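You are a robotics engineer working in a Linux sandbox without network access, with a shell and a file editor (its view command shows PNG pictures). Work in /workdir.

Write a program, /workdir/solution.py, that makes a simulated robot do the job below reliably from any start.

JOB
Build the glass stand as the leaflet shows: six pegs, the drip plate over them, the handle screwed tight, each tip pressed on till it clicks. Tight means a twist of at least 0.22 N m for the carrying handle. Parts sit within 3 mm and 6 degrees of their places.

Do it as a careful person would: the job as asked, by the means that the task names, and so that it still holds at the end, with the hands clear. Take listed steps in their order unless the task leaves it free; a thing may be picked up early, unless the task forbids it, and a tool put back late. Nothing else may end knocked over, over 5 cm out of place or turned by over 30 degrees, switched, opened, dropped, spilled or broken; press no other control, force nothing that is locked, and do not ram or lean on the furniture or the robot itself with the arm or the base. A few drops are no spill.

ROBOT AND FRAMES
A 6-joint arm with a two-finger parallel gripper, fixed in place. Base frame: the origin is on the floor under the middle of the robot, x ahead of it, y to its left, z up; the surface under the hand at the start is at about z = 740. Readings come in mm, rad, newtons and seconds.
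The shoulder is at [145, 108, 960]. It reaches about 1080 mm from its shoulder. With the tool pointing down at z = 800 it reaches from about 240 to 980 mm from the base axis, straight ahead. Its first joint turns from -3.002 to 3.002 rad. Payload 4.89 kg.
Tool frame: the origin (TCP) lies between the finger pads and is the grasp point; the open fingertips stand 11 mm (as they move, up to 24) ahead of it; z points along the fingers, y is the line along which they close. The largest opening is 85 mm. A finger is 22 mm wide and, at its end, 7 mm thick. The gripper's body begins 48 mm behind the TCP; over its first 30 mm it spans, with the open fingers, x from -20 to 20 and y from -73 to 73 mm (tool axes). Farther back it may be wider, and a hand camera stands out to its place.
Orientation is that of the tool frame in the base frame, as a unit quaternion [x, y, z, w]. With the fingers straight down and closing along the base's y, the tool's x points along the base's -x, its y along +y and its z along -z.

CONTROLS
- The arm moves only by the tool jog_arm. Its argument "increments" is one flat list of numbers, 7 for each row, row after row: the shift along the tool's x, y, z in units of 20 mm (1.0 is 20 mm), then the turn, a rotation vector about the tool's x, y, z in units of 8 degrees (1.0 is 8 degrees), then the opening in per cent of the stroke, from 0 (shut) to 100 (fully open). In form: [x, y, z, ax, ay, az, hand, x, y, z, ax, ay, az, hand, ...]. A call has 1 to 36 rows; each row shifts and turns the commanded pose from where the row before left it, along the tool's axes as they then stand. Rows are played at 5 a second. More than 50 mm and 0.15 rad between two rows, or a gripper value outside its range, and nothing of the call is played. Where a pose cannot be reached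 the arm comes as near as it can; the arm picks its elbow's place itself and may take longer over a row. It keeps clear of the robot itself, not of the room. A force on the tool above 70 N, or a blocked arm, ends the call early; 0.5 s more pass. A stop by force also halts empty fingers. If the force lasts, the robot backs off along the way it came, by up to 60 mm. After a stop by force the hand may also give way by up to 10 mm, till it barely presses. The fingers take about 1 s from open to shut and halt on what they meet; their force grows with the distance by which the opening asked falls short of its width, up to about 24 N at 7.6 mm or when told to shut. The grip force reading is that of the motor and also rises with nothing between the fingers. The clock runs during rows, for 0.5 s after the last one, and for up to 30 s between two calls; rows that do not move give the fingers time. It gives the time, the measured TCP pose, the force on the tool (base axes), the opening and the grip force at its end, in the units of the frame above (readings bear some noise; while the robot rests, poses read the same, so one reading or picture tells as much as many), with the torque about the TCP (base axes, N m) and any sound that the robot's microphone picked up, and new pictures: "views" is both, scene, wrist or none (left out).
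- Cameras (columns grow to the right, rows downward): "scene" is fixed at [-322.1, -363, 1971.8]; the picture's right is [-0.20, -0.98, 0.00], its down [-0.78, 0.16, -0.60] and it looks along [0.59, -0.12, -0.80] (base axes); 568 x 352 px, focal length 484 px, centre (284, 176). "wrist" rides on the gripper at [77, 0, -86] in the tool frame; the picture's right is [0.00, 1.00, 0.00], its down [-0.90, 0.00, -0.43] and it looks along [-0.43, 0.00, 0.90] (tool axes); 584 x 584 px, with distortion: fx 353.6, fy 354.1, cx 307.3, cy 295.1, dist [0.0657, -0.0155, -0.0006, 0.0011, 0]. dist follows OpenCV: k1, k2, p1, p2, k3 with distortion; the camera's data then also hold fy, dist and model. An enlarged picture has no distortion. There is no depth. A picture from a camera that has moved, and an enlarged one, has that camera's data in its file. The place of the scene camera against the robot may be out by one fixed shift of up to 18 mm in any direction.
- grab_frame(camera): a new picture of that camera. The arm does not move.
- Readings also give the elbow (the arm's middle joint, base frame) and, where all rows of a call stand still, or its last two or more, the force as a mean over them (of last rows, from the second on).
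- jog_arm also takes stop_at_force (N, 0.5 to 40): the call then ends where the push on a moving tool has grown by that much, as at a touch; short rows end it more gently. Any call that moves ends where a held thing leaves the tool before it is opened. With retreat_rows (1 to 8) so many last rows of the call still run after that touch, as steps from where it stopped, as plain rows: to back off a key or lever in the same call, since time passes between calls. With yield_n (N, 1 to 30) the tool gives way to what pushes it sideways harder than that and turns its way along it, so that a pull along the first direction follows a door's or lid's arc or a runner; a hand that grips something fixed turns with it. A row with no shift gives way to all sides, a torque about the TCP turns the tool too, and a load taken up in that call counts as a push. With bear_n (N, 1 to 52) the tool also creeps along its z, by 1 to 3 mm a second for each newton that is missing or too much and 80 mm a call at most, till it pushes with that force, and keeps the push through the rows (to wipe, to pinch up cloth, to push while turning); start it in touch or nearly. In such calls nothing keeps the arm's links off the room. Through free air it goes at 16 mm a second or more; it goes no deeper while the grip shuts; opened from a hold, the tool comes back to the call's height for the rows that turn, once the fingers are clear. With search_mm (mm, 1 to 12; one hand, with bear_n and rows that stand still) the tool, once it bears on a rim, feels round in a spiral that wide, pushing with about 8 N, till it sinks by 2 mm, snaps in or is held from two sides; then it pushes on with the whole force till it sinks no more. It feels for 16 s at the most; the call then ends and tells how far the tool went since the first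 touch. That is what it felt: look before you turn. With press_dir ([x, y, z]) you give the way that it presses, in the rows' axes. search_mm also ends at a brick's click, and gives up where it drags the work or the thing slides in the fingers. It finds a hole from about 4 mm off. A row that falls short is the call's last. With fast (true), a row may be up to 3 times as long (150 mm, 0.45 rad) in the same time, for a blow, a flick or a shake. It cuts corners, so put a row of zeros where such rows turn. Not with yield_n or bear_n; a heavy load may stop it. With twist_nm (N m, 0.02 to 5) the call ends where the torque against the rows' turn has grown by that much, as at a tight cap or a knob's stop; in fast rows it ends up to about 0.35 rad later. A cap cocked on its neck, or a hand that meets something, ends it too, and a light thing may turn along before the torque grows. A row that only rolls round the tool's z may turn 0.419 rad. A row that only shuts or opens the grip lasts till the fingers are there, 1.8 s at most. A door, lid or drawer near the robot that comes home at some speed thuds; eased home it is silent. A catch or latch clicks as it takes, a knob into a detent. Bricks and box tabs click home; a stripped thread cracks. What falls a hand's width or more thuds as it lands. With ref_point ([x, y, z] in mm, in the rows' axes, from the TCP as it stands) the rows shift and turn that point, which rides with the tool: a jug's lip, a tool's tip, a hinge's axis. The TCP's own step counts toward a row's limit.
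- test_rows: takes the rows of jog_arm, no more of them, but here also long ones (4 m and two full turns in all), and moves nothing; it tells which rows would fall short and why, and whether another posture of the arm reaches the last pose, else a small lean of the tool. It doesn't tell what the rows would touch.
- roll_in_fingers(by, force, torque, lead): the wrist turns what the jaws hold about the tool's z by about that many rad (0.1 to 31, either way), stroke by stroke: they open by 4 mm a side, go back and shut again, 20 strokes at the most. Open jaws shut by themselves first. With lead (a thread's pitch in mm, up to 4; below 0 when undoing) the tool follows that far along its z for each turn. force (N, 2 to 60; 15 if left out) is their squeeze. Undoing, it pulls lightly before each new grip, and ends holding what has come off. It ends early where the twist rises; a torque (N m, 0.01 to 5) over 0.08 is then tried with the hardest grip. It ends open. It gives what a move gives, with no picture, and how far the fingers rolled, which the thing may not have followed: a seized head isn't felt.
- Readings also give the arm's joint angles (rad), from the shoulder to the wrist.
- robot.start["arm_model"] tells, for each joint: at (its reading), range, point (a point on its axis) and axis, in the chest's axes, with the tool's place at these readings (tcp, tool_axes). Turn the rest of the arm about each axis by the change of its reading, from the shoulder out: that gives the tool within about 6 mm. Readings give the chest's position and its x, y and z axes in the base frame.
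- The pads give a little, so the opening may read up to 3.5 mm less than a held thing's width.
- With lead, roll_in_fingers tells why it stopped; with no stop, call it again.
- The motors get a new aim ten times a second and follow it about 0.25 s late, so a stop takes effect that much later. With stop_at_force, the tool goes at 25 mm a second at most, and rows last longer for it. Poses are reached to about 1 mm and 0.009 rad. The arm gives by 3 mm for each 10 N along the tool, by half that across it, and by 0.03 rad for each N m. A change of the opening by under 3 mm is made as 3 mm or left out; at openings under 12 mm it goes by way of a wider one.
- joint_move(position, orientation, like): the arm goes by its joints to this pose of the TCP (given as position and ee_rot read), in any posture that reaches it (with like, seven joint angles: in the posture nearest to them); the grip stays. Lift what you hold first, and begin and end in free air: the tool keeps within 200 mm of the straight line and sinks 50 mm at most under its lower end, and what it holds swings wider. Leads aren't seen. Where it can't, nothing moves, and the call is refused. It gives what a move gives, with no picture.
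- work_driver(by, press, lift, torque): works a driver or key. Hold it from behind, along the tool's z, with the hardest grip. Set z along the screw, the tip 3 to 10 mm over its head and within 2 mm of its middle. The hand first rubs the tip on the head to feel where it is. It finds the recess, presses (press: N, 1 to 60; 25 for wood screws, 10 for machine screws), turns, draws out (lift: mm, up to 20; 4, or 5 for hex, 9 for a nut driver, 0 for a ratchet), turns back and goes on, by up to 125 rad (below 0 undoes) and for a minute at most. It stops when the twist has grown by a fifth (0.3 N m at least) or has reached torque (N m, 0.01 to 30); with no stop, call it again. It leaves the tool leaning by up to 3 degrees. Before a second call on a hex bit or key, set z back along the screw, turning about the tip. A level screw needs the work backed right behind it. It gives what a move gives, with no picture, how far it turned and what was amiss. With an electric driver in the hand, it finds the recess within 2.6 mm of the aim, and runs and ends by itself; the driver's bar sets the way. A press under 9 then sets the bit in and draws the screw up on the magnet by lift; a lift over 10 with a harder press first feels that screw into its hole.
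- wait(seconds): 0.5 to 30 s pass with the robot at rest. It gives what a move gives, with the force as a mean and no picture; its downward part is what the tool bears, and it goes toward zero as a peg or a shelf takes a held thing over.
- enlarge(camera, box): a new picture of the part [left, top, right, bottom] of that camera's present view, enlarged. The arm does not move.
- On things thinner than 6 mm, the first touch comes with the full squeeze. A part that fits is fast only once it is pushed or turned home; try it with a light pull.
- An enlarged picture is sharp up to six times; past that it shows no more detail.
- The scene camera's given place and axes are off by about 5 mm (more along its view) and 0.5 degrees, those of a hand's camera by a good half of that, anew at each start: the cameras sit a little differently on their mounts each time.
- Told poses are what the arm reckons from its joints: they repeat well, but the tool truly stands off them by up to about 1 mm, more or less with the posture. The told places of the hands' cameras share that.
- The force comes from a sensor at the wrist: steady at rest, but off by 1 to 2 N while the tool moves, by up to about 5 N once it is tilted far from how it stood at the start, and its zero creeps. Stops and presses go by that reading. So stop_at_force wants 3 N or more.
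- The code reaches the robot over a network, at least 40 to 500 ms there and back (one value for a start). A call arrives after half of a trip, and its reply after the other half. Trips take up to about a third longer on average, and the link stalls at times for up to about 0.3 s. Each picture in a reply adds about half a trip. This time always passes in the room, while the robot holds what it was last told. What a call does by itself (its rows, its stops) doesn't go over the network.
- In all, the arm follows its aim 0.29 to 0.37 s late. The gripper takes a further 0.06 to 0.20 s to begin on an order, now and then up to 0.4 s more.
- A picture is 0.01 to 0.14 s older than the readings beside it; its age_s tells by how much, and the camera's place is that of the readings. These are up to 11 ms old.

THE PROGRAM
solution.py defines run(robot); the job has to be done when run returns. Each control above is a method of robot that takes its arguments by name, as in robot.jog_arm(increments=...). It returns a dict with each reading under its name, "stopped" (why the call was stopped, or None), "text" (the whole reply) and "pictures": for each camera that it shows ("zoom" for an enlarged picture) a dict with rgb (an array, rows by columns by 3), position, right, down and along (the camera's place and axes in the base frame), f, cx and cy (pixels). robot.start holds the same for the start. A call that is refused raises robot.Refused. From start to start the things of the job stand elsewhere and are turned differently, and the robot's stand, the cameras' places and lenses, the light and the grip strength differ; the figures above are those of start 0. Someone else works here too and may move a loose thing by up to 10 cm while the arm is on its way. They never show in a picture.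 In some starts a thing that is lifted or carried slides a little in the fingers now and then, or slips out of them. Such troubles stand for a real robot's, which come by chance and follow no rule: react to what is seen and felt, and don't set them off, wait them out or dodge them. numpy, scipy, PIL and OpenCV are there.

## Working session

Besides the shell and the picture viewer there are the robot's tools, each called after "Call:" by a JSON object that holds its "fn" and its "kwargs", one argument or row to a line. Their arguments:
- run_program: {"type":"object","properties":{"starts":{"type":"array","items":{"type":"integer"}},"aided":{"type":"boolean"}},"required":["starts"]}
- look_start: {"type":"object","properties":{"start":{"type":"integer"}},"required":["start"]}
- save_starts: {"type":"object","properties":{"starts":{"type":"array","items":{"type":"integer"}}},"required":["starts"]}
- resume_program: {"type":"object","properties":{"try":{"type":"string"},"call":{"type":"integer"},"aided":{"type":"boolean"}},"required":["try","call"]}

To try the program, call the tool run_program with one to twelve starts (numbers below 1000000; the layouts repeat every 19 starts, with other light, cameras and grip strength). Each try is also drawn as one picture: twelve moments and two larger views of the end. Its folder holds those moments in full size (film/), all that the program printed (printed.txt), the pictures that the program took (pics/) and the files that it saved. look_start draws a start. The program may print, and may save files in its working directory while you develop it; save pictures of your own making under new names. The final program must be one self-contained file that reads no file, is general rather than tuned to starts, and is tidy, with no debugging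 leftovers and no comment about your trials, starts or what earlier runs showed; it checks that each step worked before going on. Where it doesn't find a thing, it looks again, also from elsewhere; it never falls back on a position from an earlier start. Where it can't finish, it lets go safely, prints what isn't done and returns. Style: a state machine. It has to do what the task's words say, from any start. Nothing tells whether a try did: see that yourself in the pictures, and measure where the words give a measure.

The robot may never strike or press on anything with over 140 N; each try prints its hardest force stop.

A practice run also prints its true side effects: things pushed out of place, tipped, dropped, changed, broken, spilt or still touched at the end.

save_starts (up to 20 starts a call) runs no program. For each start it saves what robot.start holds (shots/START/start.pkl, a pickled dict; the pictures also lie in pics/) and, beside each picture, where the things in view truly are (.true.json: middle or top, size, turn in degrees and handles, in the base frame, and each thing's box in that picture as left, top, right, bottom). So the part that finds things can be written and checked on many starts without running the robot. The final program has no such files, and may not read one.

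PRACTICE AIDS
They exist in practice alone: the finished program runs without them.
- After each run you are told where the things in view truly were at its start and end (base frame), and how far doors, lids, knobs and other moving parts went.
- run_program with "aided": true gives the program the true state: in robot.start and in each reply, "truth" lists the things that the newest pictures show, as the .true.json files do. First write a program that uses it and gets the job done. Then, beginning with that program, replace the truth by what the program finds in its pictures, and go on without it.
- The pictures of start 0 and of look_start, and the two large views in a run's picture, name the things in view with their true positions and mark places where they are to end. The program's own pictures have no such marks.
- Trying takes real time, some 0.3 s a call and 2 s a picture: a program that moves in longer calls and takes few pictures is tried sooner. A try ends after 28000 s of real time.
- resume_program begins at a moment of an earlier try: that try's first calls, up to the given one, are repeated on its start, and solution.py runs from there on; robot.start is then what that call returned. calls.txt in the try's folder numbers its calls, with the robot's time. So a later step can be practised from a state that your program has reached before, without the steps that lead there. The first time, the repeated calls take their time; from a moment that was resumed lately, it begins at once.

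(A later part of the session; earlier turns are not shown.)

View /workdir/runs/030_start194/film.png

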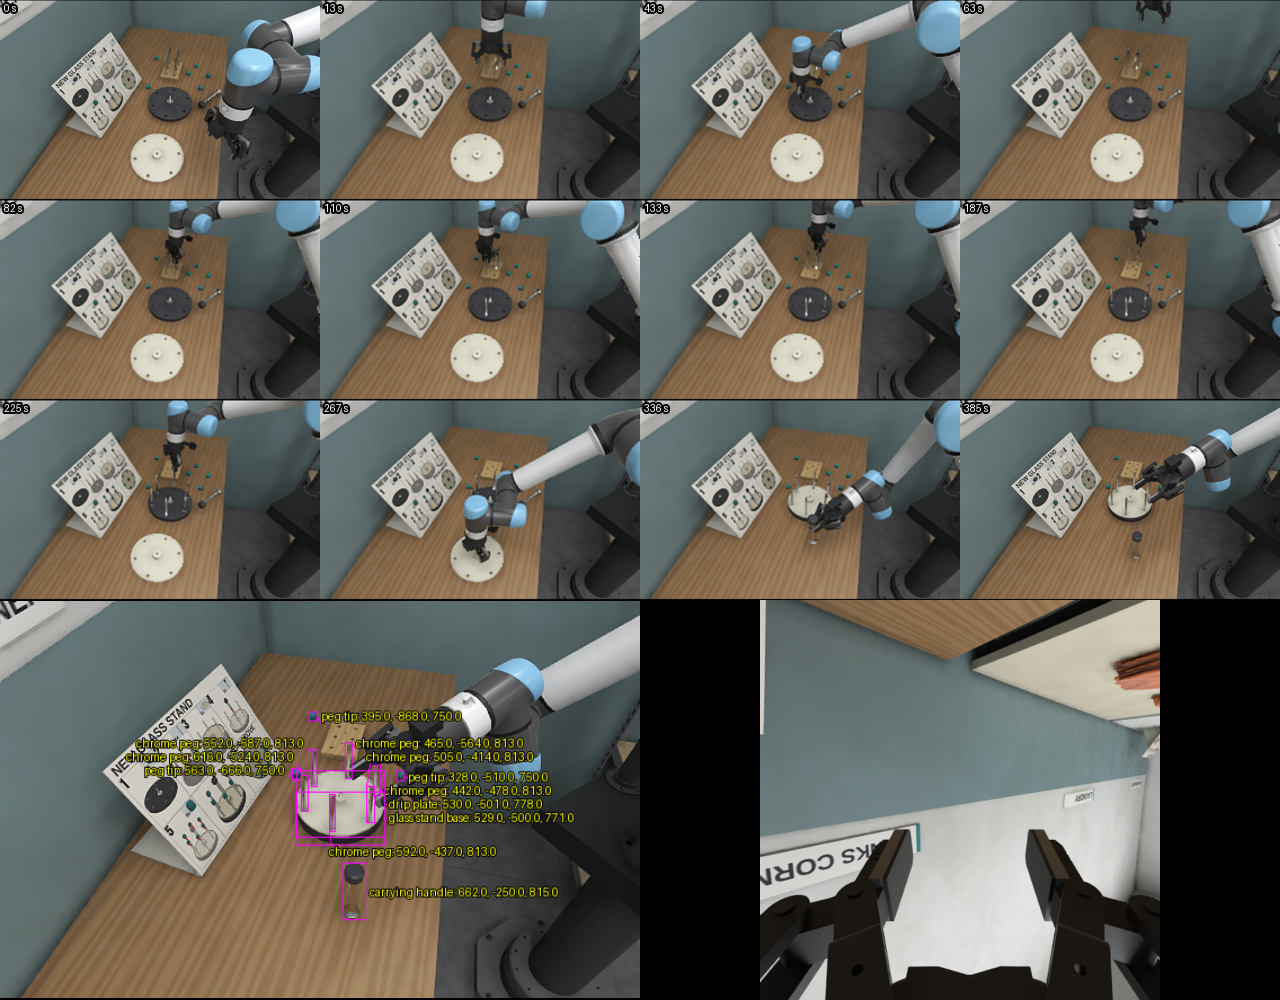

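```bash
cd /workdir && wc -l src/*.py && cat src/a_head.py
```

```text
  137 src/a_head.py
  285 src/b_view.py
  214 src/c_hand.py
  195 src/e_survey.py
  346 src/f_plan.py
  496 src/g_job.py
   84 src/z_dev.py
 1757 total
"""Builds the glass stand: six pegs, the drip plate, the handle, six tips.

Lengths are in mm, angles in rad, and places in the robot's base frame.
"""
import contextlib
import copy
import itertools
import math
from dataclasses import dataclass, replace
from enum import Enum

import cv2
import numpy as np
from scipy import ndimage
from scipy.optimize import least_squares
from scipy.spatial.distance import cdist
from scipy.spatial.transform import Rotation

UP = np.array([0.0, 0.0, 1.0])
SIXTH = math.pi / 3
NOMINAL_TABLE = 740.0

# The kit.
BASE_RADIUS, BASE_HEIGHT, HOLE_CIRCLE, STUD_HEIGHT = 110.0, 22.0, 90.0, 62.0
PEG_LENGTH, PEG_FOOT, PEG_SPIGOT, PEG_COLLAR, PEG_RADIUS = 137.0, 5.0, 17.0, 21.0, 5.0
PEG_TOP, HOLDER_PITCH = PEG_FOOT + PEG_LENGTH, 50.0
PLATE_RADIUS, PLATE_FLOOR, PLATE_HEIGHT, PLATE_SEAT, HUB_RADIUS = 108.0, 4.0, 24.0, 26.0, 18.0
HANDLE_LENGTH, KNOB_MIDDLE, KNOB_RADIUS, SHAFT_RADIUS = 151.0, 138.0, 18.0, 7.0
HANDLE_SEAT, THREAD_LENGTH = PLATE_SEAT + PLATE_HEIGHT, 5.0
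TIP_RADIUS, TIP_HEIGHT, TIP_SEAT = 12.5, 21.0, 127.5
LEAFLET_WIDTH, LEAFLET_DEPTH, LEAFLET_HEIGHT = 420.0, 193.0, 265.0


class Trouble(Exception):
    """A step did not go as it should."""


class NoWay(Trouble):
    """The arm has no clear way to where it should go, and has not moved."""


# ---------------------------------------------------------------- geometry

def heading(angle):
    return np.array([math.cos(angle), math.sin(angle), 0.0])


def bearing(vector):
    return math.atan2(vector[1], vector[0])


def wrap(angle, period=2 * math.pi):
    return (angle + period / 2) % period - period / 2


def at_height(point, z):
    return np.array([point[0], point[1], z], float)


def apart(a, b):
    """The horizontal distance between two places."""
    return math.hypot(a[0] - b[0], a[1] - b[1])


def unit(vector):
    return np.asarray(vector, float) / np.linalg.norm(vector)


def turn(vector):
    return Rotation.from_rotvec(np.array(vector, float)).as_matrix()


def turn_of(matrix):
    return Rotation.from_matrix(matrix).as_rotvec()


@dataclass
class Pose:
    """A frame: its origin p and its axes, the columns of R."""
    p: np.ndarray
    R: np.ndarray

    @staticmethod
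    def upright(point, yaw=0.0):
        return Pose(np.array(point, float), turn(UP * yaw))

    @staticmethod
    def along(point, axis):
        """A frame whose z is the given axis and whose y is level."""
        z = unit(axis)
        y = np.cross(UP, z)
        y = unit(y) if np.linalg.norm(y) > 1e-6 else np.array([0.0, 1.0, 0.0])
        return Pose(np.array(point, float), np.column_stack([np.cross(y, z), y, z]))

    @property
    def axis(self):
        return self.R[:, 2]

    @property
    def yaw(self):
        return bearing(self.R[:, 0])

    @property
    def lean(self):
        return math.acos(np.clip(self.R[2, 2], -1, 1))

    def at(self, height):
        return self.p + self.axis * height

    def apply(self, points):
        return np.asarray(points, float) @ self.R.T + self.p

    def inverse(self):
        return Pose(-self.p @ self.R, self.R.T)

    def __matmul__(self, other):
        return Pose(self.apply(other.p), self.R @ other.R)

    def nudged(self, change, pivot=(0, 0, 0)):
        """Shifted by change[:3] and turned about a pivot by change[3:], in its own axes."""
        spin = turn(change[3:])
        return self @ Pose(change[:3] + pivot - spin @ pivot, spin)


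def ring(radius, height, centre=(0, 0), count=36):
    angles = np.linspace(0, 2 * math.pi, count, endpoint=False)
    return np.column_stack([centre[0] + radius * np.cos(angles),
                            centre[1] + radius * np.sin(angles), np.full(count, float(height))])


def lathe(*profile, count=36):
    """The points of a round body from its (radius, height) profile."""
    return np.vstack([ring(radius, height, count=count) for radius, height in profile])


HOLES = ring(HOLE_CIRCLE, 0, count=6)
CORNERS = np.array(list(itertools.product((-1.0, 1.0), repeat=3)))
```

```bash
cd /workdir && cat src/c_hand.py
```

```text
# ---------------------------------------------------------------- the hand and the arm

STROKE, LINK_RADIUS, REACH = 85.0, 52.0, 1120.0
GRIP_GIVE, ARM_GIVE = 7.0, 0.3


def fingertip(width):
    """How far the fingertips stand ahead of the TCP at this opening."""
    return math.sqrt(57.5 ** 2 - (width / 2 - 5.5) ** 2) - 33


def box(x, y, z):
    """The middle and the half size of a box, from its three ranges."""
    low, high = np.sort(np.array([x, y, z], float), axis=1).T
    return np.array([(low + high) / 2, (high - low) / 2])


def hand_boxes(width):
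    """The hand in the tool frame: the pads first, the body and the camera last."""
    tip, half = fingertip(width), width / 2
    finger = [(11, half + 8, tip - 20, tip), (12, half + 13, tip - 38, tip - 20), (14, half + 24, tip - 46, tip - 38),
              (20, min(half + 32, 73), tip - 60, tip - 46), (20, 62 + width / 7.5, -95, tip - 60)]
    return np.array([box((-x, x), (side * half, side * outer), (back, front))
                     for x, outer, back, front in finger for side in (1, -1)]
                    + [box((-20, 20), (-43, 43), (-78, -55)), box((-38, 38), (-43, 43), (-152, -76)),
                       box((-61, -38), (-25, 25), (-136, -80)), box((36, 102), (-22, 22), (-137, -71))])


def hand_cover(width):
    """The bodies that hide part of the wrist picture, in the tool frame."""
    return [middle + CORNERS * (half + [1, 0, 1]) for middle, half in hand_boxes(width)[:-3]]


@dataclass(eq=False)
class Stance:
    """A pose of the tool: fingers down, tilted about the jaws' line, banked sideways, and turned by yaw.

    The hand's camera looks towards yaw. Yaw is not wrapped, so it also tells how far the wrist is wound.
    """
    p: np.ndarray
    yaw: float
    tilt: float = 0.0
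    bank: float = 0.0

    @property
    def angles(self):
        return np.array([self.yaw, self.tilt, self.bank])

    @property
    def pose(self):
        (cy, ct, cb), (sy, st, sb) = np.cos(self.angles), np.sin(self.angles)
        leaning = np.array([[-ct, 0, -st], [-sb * st, cb, sb * ct], [cb * st, sb, -cb * ct]])
        return Pose(self.p, np.array([[cy, -sy, 0], [sy, cy, 0], [0, 0, 1]]) @ leaning)

    def shifted(self, by):
        return replace(self, p=self.p + by)

    def raised(self, by):
        return self.shifted(UP * by)

    def at_height(self, z):
        return self.raised(z - self.p[2])

    def line_to(self, goal, length, angle, eased=False):
        """The stances on the way to the goal, at most a length and an angle apart."""
        shift, swing = goal.p - self.p, goal.angles - self.angles
        count = max(np.linalg.norm(shift) / length, np.linalg.norm(swing) / angle)
        parts = np.linspace(0, 1, 1 + max(1, math.ceil(count * (1.5 if eased else 1))))[1:]
        if eased:
            parts = parts * parts * (3 - 2 * parts)
        return [Stance(self.p + shift * part, *(self.angles + swing * part)) for part in parts]


class Linkage:
    """The arm's joints and links, to tell what it reaches and where its wrist then is."""

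    def __init__(self, start, stance):
        model = start["arm_model"]
        chest = Pose(np.array(start["chest position"], float), np.array(start["chest axes"], float).T)
        used = np.linalg.norm(model["axis"], axis=1) > 0.5
        self.rest, self.limits = np.array(model["at"])[used], np.array(model["range"])[used]
        self.points = chest.apply(np.array(model["point"])[used])
        self.axes = np.array([unit(chest.R @ axis) for axis in np.array(model["axis"])[used]])
        self.tool = chest @ Pose(np.array(model["tcp"], float), np.array(model["tool_axes"], float).T)
        self.stance = stance

    def forward(self, angles):
        spin, shift = np.tile(np.eye(3), (len(angles), 1, 1)), np.zeros((len(angles), 3))
        points, axes = [], []
        for point, axis, change in zip(self.points, self.axes, (angles - self.rest).T):
            points.append(spin @ point + shift)
            axes.append(spin @ axis)
            spin = spin @ turn(np.outer(change, axis))
            shift = points[-1] - spin @ point
        return np.stack(points, 1), np.stack(axes, 1), spin @ self.tool.p + shift, spin @ self.tool.R

    def solve(self, stances):
        """Which of the stances are in easy reach, and for each the balls that fill the forearm and the wrist."""
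        places, frames = np.array([s.p for s in stances]), np.array([s.pose.R for s in stances])
        swing = np.array([wrap(bearing(s.p) - bearing(self.stance.p)) for s in stances])
        angles = np.tile(self.rest, (len(stances), 1))
        angles[:, 0] += swing
        angles[:, 5] += swing - np.array([s.yaw - self.stance.yaw for s in stances])
        for _ in range(14):
            points, axes, tcp, tool = self.forward(angles)
            miss = np.hstack([(places - tcp) / 300, turn_of(frames @ tool.transpose(0, 2, 1))])
            rates = np.concatenate([np.cross(axes, tcp[:, None] - points) / 300, axes], 2)
            step = np.linalg.solve(rates @ rates.transpose(0, 2, 1) + 1e-3 * np.eye(6), rates @ miss[..., None])[..., 0]
            angles += step / np.maximum(1, np.abs(step).max(1, keepdims=True) / 0.35)
        free = (angles > self.limits[:, 0] + 0.1) & (angles < self.limits[:, 1] - 0.1)
        bent = np.abs(np.sin(angles[:, 4])) > 0.65
        wrist = points[:, 5] + axes[:, 5] * ((points[:, 4] - points[:, 5]) * axes[:, 5]).sum(1, keepdims=True)
        chain = [points[:, 2], points[:, 3], points[:, 4], wrist, points[:, 5] - 35 * tool[:, :, 2]]
        middles = np.hstack([np.linspace(a, b, count, axis=1) for a, b, count in zip(chain, chain[1:], (12, 4, 4, 3))])
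        balls = np.dstack([middles, np.full(middles.shape[:2], LINK_RADIUS)])
        return free.all(1) & bent & (np.abs(miss).max(1) < 0.005), balls


class Arm:
    """The robot's controls, in stances."""

    def __init__(self, robot):
        self.robot = robot
        self.mount = np.zeros(6)
        self.clicks = 0
        self.take(robot.start)
        self.opening = min(self.width, STROKE)
        self.resume()
        self.linkage = Linkage(robot.start, self.stance)

    def take(self, reply):
        self.reply = reply
        self.tool = Pose(np.array(reply["position"], float), Rotation.from_quat(reply["ee_rot"]).as_matrix())
        self.width = reply["grip_width"]
        self.push, self.twist = reply["contact_force"][2], reply["wrist_torque"][2]
        self.clicks += any(line.startswith("heard") and ("snap" in line or "click" in line)
                           for line in reply["text"].splitlines())

    def resume(self):
        """Goes on from where the tool is, wherever it was sent."""
        frame, joints = self.tool.R, self.reply["joint angles"]
        wound = joints[0] - joints[-1]
        self.aim = self.tool
        self.stance = Stance(self.tool.p, wound + wrap(math.atan2(-frame[0, 1], frame[1, 1]) - wound),
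                             math.atan2(frame[2, 0], -frame[2, 2]), math.asin(frame[2, 1]))

    def ease_off(self):
        """Gives way upwards till the tool no longer presses on anything."""
        for _ in range(5):
            self.resume()
            if self.push < 7:
                break
            self.play([self.stance.raised(ARM_GIVE * self.push)] * 2)

    def increments(self, stances):
        rows, last = [], self.aim
        for stance in stances:
            step, last = last.inverse() @ stance.pose, stance.pose
            rows += [*step.p / 20, *turn_of(step.R) / math.radians(8), 100 * self.opening / STROKE]
        return [float(number) for number in rows]

    def play(self, stances, **options):
        """Plays a row for each stance. Returns why that was stopped, if it was."""
        for first in range(0, len(stances), 36):
            batch = stances[first:first + 36]
            self.take(self.robot.jog_arm(increments=self.increments(batch), **options))
            self.stance, self.aim = batch[-1], batch[-1].pose
            if self.reply["stopped"]:
                self.resume()
                return self.reply["stopped"]
        return None

    def can_follow(self, goals):
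        stances = [s for a, b in zip([self.stance] + goals, goals) for s in a.line_to(b, 160, 0.6)]
        return "would fall short" not in self.robot.test_rows(increments=self.increments(stances[:36]))["text"][:20]

    def move(self, *goals, pace=1.0):
        """Goes through free air, coming to rest at each goal."""
        stances = [stance for start, goal in zip((self.stance, *goals), goals)
                   for stance in start.line_to(goal, 44 * pace, 0.135, eased=True) + [goal]]
        stopped = self.play(stances)
        lag = self.aim.inverse() @ self.tool
        if stopped or np.linalg.norm(lag.p) > 8 or np.linalg.norm(turn_of(lag.R)) > 0.04:
            self.resume()
            raise Trouble(f"the arm did not get where it was sent ({stopped or 'out of reach'})")
        self.aim = self.aim.nudged(0.3 * np.concatenate([lag.p, turn_of(lag.R)]))

    def settle(self, goal, point):
        """Goes to a stance, and corrects it till a point of the tool's frame is right above where it should be."""
        self.move(goal, pace=0.6)
        for _ in range(2):
            miss = at_height(goal.pose.apply(point) - self.tool.apply(point), 0)
            if np.linalg.norm(miss) > 0.45:
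                self.play([self.stance.shifted(miss)] * 2)

    def feel(self, z, force=5, step=4):
        """Lowers the TCP to this height, or till it meets something. Returns whether it did."""
        return bool(self.play(self.stance.line_to(self.stance.at_height(z), step, 1), stop_at_force=force))

    def bear(self, force, rows=4, **options):
        """Pushes straight down."""
        self.play([self.stance] * rows, bear_n=force, press_dir=[float(x) for x in -UP @ self.aim.R], **options)

    def set_opening(self, opening):
        self.opening = opening
        self.play([self.stance] * 2)

    def look(self, camera="wrist"):
        picture = self.robot.grab_frame(camera=camera)["pictures"][camera]
        if camera == "scene":
            return View(picture)
        return View(picture, self.mount, [self.tool.apply(body) for body in hand_cover(self.width)])
```

```bash
cd /workdir && cat src/f_plan.py
```

```text
# ---------------------------------------------------------------- what is where

class Bench:
    """What is known of the table and of how far the stand is built."""

    def __init__(self):
        self.table = NOMINAL_TABLE
        self.base = None
        self.leaflet = None
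        self.holder = []
        self.loose = []
        self.missed = []
        self.free_spots = np.zeros((0, 2))
        self.fitted = {PEG: set(), PLATE: set(), HANDLE: set(), TIP: set()}
        self.tight = False
        self.clicked = set()

    def vacant(self, kind):
        return [place for place in range(6 if kind in (PEG, TIP) else 1) if place not in self.fitted[kind]]

    def needed(self):
        """The kind of part that the leaflet's next step takes, or None."""
        return next((kind for kind in self.fitted if self.vacant(kind)), None)

    def seat(self, kind, place=0):
        """The pose of a part in the finished stand."""
        height = {PEG: PEG_FOOT, PLATE: PLATE_SEAT, HANDLE: HANDLE_SEAT, TIP: TIP_SEAT}[kind]
        return self.base @ Pose.upright(UP * height + (HOLES[place] if kind in (PEG, TIP) else 0))

    def misses(self, thing):
        """How often taking such a thing has failed at its place."""
        return sum(other.kind is thing.kind and apart(other.middle, thing.middle) < 12 for other in self.missed)

    def doubtful(self, thing):
        return self.misses(thing) > 1

    def short_of(self, kind):
        """Whether fewer parts of a kind are known for sure than the stand still needs."""
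        return sum(thing.kind is kind and not self.doubtful(thing) for thing in self.loose) < len(self.vacant(kind))

    def obstacles(self, without=None):
        """Balls that fill everything on the table but one thing."""
        things = [thing for thing in self.loose if thing is not without]
        if self.base is not None:
            things.append(Thing(BASE, self.base))
            things += [Thing(kind, self.seat(kind, place)) for kind, places in self.fitted.items() for place in places]
        balls = [np.zeros((0, 4))] + [thing.balls for thing in things]
        if self.leaflet is not None:
            balls.append(leaflet_balls(self.leaflet))
        if self.holder:
            balls.append(holder_balls(self.holder, self.table))
        return np.vstack(balls)

    def travel_floor(self):
        """The height that the hand and its load keep over: above what lies on the table, even if it was moved."""
        standing = any(thing.kind is HANDLE and thing.upright for thing in self.loose)
        return self.table + (HANDLE_LENGTH if standing else 2 * KNOB_RADIUS)

    def stand_shape(self):
        """What shows of the stand as far as it is built, in the base's frame."""
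        def seated(kind, place, pieces):
            pose = self.base.inverse() @ self.seat(kind, place)
            return [replace(piece, points=pose.apply(piece.points), solid=False) for piece in pieces]

        rim, boss, *holes = BASE.shape
        if self.vacant(PLATE):
            pieces = [rim, boss] + [holes[place] for place in self.vacant(PEG)]
        else:
            pieces = [replace(rim, points=np.vstack([rim.points, PLATE.shape[0].points + UP * PLATE_SEAT]))]
        for place in self.fitted[PEG]:
            pieces += seated(TIP, place, TIP.shape) if place in self.fitted[TIP] else seated(PEG, place, PEG.shape[1:])
        return pieces

    def follow_stand(self, views, error):
        """Follows a small shift of the stand, in views that err by about so much. Returns whether it is there."""
        pose, quality = fit_part(views, self.stand_shape(), self.base, (3, 3, 0, 0, 0, 0.03), spans=WIDE)
        if quality < 0.45:
            return False
        shift, spin = pose.p - self.base.p, wrap(pose.yaw - self.base.yaw)
        change = shift @ shift + (HOLE_CIRCLE * spin) ** 2
        gain = change / (change + error ** 2)
        self.base = Pose.upright(self.base.p + gain * shift, self.base.yaw + gain * spin)
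        return True

    def find_stand(self, views):
        """Looks for the stand round its last place, with or without the plate on it. Returns whether it is found."""
        grid = Grid(self.base.p, 330, 3)
        pose = find_wheel(views, grid, self.table, BASE)
        if pose is None and not self.vacant(PEG):
            pose = find_wheel(views, grid, self.table + PLATE_SEAT, PLATE)
        if pose is not None:
            yaw = self.base.yaw + wrap(pose.yaw - self.base.yaw, SIXTH)
            self.base = Pose.upright(at_height(pose.p, self.table), yaw)
        return pose is not None

    def inspect(self, views):
        """Tells from the views which parts are in the stand."""
        def shown(kind, count):
            return {place for place in range(count) if kind.likeness(views, self.seat(kind, place)) > 0.35}

        def has_peg(place):
            seat = self.seat(PEG, place)
            pose, quality = fit_part(views, PEG.shape, seat, (1, 1, 0, 0.01, 0.01, 0), spans=(4, 3, 2))
            return quality > (0.45 if place in self.fitted[PEG] else 0.58) and apart(pose.p, seat.p) < 2.5

        self.fitted[PLATE] = shown(PLATE, 1)
        if self.vacant(PLATE):
            self.fitted[PEG] = set(filter(has_peg, range(6)))
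        self.fitted[HANDLE] = shown(HANDLE, 1) & self.fitted[PLATE]
        self.fitted[TIP] = shown(TIP, 6)
        self.tight &= bool(self.fitted[HANDLE])
        self.clicked &= self.fitted[TIP]

    def chart(self, views):
        """Finds the leaflet, the loose parts and the free places on the table."""
        def hide(things):
            for view, thing in itertools.product(views, things):
                view.hide_part(thing.kind, thing.pose)

        views = [view.copy() for view in views]
        grid = Grid(self.base.p, 620, 2.5)
        wood, inside = find_wood(views, grid, self.table)
        allowed = (inside > 0) & (grid.distance(self.base.p) > BASE_RADIUS + 2) & (grid.distance((0, 0)) < REACH)
        self.loose = []
        plate = find_wheel(views, grid, self.table, PLATE) if self.vacant(PLATE) else None
        if plate is not None:
            self.loose.append(Thing(PLATE, plate))
            allowed &= grid.distance(plate.p) > PLATE_RADIUS + 2
            wood |= grid.distance(plate.p) < PLATE_RADIUS + 12
        leaflet = find_leaflet(views, grid, self.table, allowed & ~wood, self.base.p)
        self.leaflet = self.leaflet if leaflet is None else leaflet
        for view in views if self.leaflet is not None else ():
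            view.hide(self.leaflet.reshape(-1, 3))
        hide([Thing(TIP, self.seat(TIP, place)) for place in self.fitted[TIP]])
        handles = find_handles(views, grid, self.table, allowed) if self.vacant(HANDLE) else []
        handles = sorted(handles, key=self.doubtful)[:1]
        hide(handles)
        self.loose += handles + find_tips(views, grid, self.table, allowed)
        pegs = find_pegs(views, grid, self.table, allowed) if self.vacant(PEG) else []
        self.loose += pegs
        self.note_holder([peg.pose.p for peg in pegs])
        roomy = (ndimage.distance_transform_edt(wood) * grid.cell > 45) & (inside > 90)
        self.free_spots = np.column_stack([axis[::12, ::12][roomy[::12, ::12]] for axis in (grid.x, grid.y)])

    def note_holder(self, places):
        """The pegs' holder is wood like the table, so it is known by the pegs that stand in it side by side."""
        paired = [place for place in places if any(abs(apart(place, other) - HOLDER_PITCH) < 4 for other in places)]
        if any(all(apart(place, known) > 6 for known in self.holder) for place in paired):
            self.holder = paired


# ---------------------------------------------------------------- how parts are taken

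MOST_TILT = 1.4


def yaws_at(place, step=math.pi / 12, first=0.0):
    """Yaws a step apart, over all that the wrist may be wound to above a place."""
    middle = first + step * round((bearing(place) - first) / step)
    return [middle + step * k for k in range(-math.ceil(3.6 / step), 1 + math.ceil(3.6 / step))]


def lowest(tool, boxes):
    return float((tool.apply(boxes[:, 0])[:, 2] - boxes[:, 1] @ np.abs(tool.R[2])).min())


@dataclass(frozen=True)
class Grip:
    """How a part is taken: where on its axis, how deep on the pads, with what widths, and from how high up."""
    height: float
    depth: float
    width: float
    opening: float
    hover: float

    def stance(self, pose, floor, yaw, tilt=0.0, bank=0.0):
        """The stance for this grip, drawn back as far as the fingertips need to stay above the floor."""
        stance = Stance(pose.at(self.height), yaw, tilt, bank)
        stance = stance.shifted(-self.depth * stance.pose.axis)
        sunk = floor + 2.5 - min(lowest(stance.pose, hand_boxes(width)[:2]) for width in (self.width, self.opening))
        return stance.shifted(max(0.0, sunk) * (UP - math.tan(bank) * heading(yaw + math.pi / 2)))

    def can_stand(self, tilt):
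        """Whether the hand clears the table once it has turned a lying part, taken at this tilt, upright."""
        tool = Stance(UP * self.height, 0, tilt - math.copysign(math.pi / 2, tilt)).pose
        return lowest(Pose(tool.at(-self.depth), tool.R), hand_boxes(self.opening)[4:]) > 8


UPRIGHT_GRIPS = {PEG: Grip(123, 0, 10, 28, 45), PLATE: Grip(15, 15, 36, 60, 130),
                 HANDLE: Grip(KNOB_MIDDLE, 7, 36, 60, 55), TIP: Grip(9, 18, 25, 44, 50)}
UPRIGHT_TILTS = {PEG: (0,), PLATE: (0, 0.45, -0.45), HANDLE: (0, 0.45, -0.45), TIP: (0, 0.2, -0.2, 0.4, -0.4)}
SIDE_GRIPS = {HANDLE: [Grip(height, 14, 14, 34, 110) for height in (85, 72, 98, 110, 60)],
              TIP: [Grip(9, 19, 25, 44, 60)]}


def grasps(thing, table):
    """The ways to take a thing, as (grip, stance, drawback).

    A lying part is taken at a slant, so that it can be stood up; failing that, from straight above.
    """
    kind, pose, grip = thing.kind, thing.pose, UPRIGHT_GRIPS[thing.kind]
    if thing.upright:
        floor = pose.p[2] + (PLATE_FLOOR if kind is PLATE else 0)
        yaws = yaws_at(pose.p, SIXTH, pose.yaw + SIXTH / 2) if kind is PLATE else yaws_at(pose.p)
        return [(grip, grip.stance(pose, floor, yaw, tilt), 40 * abs(tilt))
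                for tilt in UPRIGHT_TILTS[kind] for yaw in yaws]
    ways, banks = [], (0, 0.3, -0.3) if kind is HANDLE else (0,)
    for (order, grip), side, slant, bank in itertools.product(enumerate(SIDE_GRIPS[kind]), (1, -1),
                                                              (0.52, 0.35, 0.7, 0), banks):
        if not slant or grip.can_stand(side * slant):
            drawback = order + (10 * abs(slant - 0.55) if slant else 30) + 4 * (side < 0) + 30 * abs(bank)
            ways += [(grip, grip.stance(pose, table, yaw, side * slant, bank), drawback)
                     for yaw in yaws_at(pose.p, 2 * math.pi, bearing(side * pose.axis))]
    return ways


def upright_tilt(hold):
    """How far the hand must tilt to hold a part upright."""
    return math.atan2(hold.axis[0], -hold.axis[2])


def placing(hold, foot, yaw):
    """The stance that has a held part's foot at a place: the part upright or, where that can't be done, level."""
    tilt = upright_tilt(hold)
    if abs(tilt) > MOST_TILT:
        tilt -= math.copysign(math.pi / 2, tilt)
    return Stance(foot - Stance(UP, yaw, tilt).pose.R @ hold.p, yaw, tilt)


# ---------------------------------------------------------------- how to get round it

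MARGIN, SAG, CEILING = 15.0, 15.0, 520.0


def ball_gap(some, others):
    if not len(some) or not len(others):
        return math.inf
    return float((cdist(some[:, :3], others[:, :3]) - some[:, 3:] - others[:, 3]).min())


def hand_gap(tool, boxes, balls):
    near = balls[np.linalg.norm(balls[:, :3] - tool.at(-60), axis=1) < 170 + balls[:, 3]]
    local = tool.inverse().apply(near[:, :3])
    outside = np.linalg.norm(np.maximum(np.abs(local[:, None] - boxes[:, 0]) - boxes[:, 1], 0), axis=2)
    return float((outside - near[:, 3:]).min(initial=math.inf))


class Planner:
    """Picks stances and routes that keep the hand, the wrist and the load clear."""

    def __init__(self, linkage, bench):
        self.linkage, self.bench = linkage, bench
        self.failed = []

    def arm_gaps(self, stances, balls):
        """For each stance, the room between the arm's links and the balls, the table or the open hand."""
        reached, links = self.linkage.solve(stances)
        tall, hand = balls[balls[:, 2] > links[..., 2].min() - 100], hand_boxes(STROKE)
        gaps = [min(ball_gap(arm, tall), hand_gap(stance.pose, hand, arm[:15])) for stance, arm in zip(stances, links)]
        gaps = np.minimum(gaps, links[..., 2].min(1) - LINK_RADIUS - self.bench.table)
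        return np.where(reached, gaps, -math.inf)

    def failures(self, stance):
        return sum(np.linalg.norm(other.p - stance.p) < 8 and np.linalg.norm(other.angles - stance.angles) < 0.1
                   for other in self.failed)

    def rank(self, options, width, yaw, hover, without=None):
        """Of (stance, drawback) pairs, the stances that the hand can come down to from hover, the best first."""
        if not options:
            return []
        boxes, balls, scored = hand_boxes(width), self.bench.obstacles(without), []
        below, above = (self.arm_gaps([stance.raised(lift) for stance, _ in options], balls) for lift in (0, hover))
        for (stance, drawback), gap in zip(options, np.minimum(below, above)):
            gap = min(gap, 16, lowest(stance.pose, boxes[4:]) - self.bench.table)
            for lift in range(0, 200, 20):
                if gap > 2:
                    gap = min(gap, hand_gap(stance.raised(lift).pose, boxes, balls))
            if gap > 2:
                scored.append((gap - drawback - 1.5 * abs(stance.yaw - yaw) - 5 * self.failures(stance), stance))
        return [stance for _, stance in sorted(scored, key=lambda entry: -entry[0])]

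    def ways_to_take(self, thing, yaw):
        """The (grip, stance) pairs for which there is room, the best first."""
        ways = grasps(thing, self.bench.table)
        grips, some = {stance: grip for grip, stance, _ in ways}, ways[0][0]
        ranked = self.rank([way[1:] for way in ways], some.opening, yaw, some.hover, without=thing)
        return [(grips[stance], stance) for stance in ranked]

    def places_to_leave(self, thing, hold, away):
        """Where a held part can be put, at least so far away, to be taken again with ease: (foot, yaw, drawback)."""
        bench, kind, level = self.bench, thing.kind, abs(upright_tilt(hold)) > MOST_TILT
        room = 60 + kind.length / 2 if level else max(70, kind.radius + 12)
        shadows, grip = bench.obstacles() * [1, 1, 0, 1], UPRIGHT_GRIPS[kind]
        spots = [at_height(spot, bench.table + level * kind.radius) for spot in bench.free_spots
                 if np.linalg.norm(spot) > 480 and apart(spot, thing.middle) > away
                 and ball_gap(np.array([[*spot, 0, 0]]), shadows) > room]
        if not spots:
            return []
        above = [Stance(spot + UP * (grip.height + grip.hover) + 30 * heading(bearing(spot)), bearing(spot))
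                 for spot in spots]
        spots = sorted(itertools.compress(spots, self.linkage.solve(above)[0]), key=lambda s: apart(s, thing.middle))
        places = []
        for spot in spots[::max(1, min(3, len(spots) // 20))][:24]:
            for yaw in yaws_at(spot, math.pi / 6):
                tool = placing(hold, spot, yaw).pose
                inward = -tool.axis @ heading(bearing(spot))
                cramped = max(0.0, 480 - np.linalg.norm(tool.at(-250)[:2]))
                if inward < 0.1 and cramped < 80:
                    foot = spot - at_height(tool.R @ hold.axis, 0) * kind.length / 2
                    places.append((foot, yaw, apart(spot, thing.middle) / 60 + 3 * inward + cramped / 15))
        return places

    def route(self, start, goal, width, load):
        """The lowest way up, straight across and down to the goal that is clear, or None.

        The load is given as balls in the tool frame, and has room to sag in the fingers.
        """
        boxes, balls, floor = hand_boxes(width), self.bench.obstacles(), self.bench.travel_floor()

        def least_height(stance):
            for z in np.arange(floor, self.bench.table + CEILING, 15):
                tool = stance.at_height(z).pose
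                carried = moved(load, Pose(tool.p - SAG * UP, tool.R))
                bottom = min(lowest(tool, boxes), (carried[:, 2] - carried[:, 3]).min(initial=math.inf))
                high = balls[balls[:, 2] + balls[:, 3] > bottom - MARGIN - 1]
                if bottom > floor + MARGIN and min(hand_gap(tool, boxes, high), ball_gap(carried, high)) > MARGIN:
                    return z
            return math.inf

        def heights_above(end):
            heights = end.p[2] + np.arange(0, 400, 15)
            return heights[self.linkage.solve([end.at_height(z) for z in heights])[0] | (heights == end.p[2])]

        line = [start] + start.line_to(goal.at_height(start.p[2]), 15, 0.12)
        least = np.array([least_height(stance) for stance in line])
        for first, last in sorted(itertools.product(heights_above(start), heights_above(goal)),
                                  key=lambda ends: sum(ends) + max(ends) / 2):
            heights = np.linspace(first, last, len(line))
            if (heights >= least).all():
                tight = self.arm_gaps([stance.at_height(z) for stance, z in zip(line, heights)], balls) < MARGIN
                if not tight[1:].any():
                    return [start.at_height(first), goal.at_height(last), goal]
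                least[1:][tight[1:]] = heights[1:][tight[1:]] + 10
        return None
```

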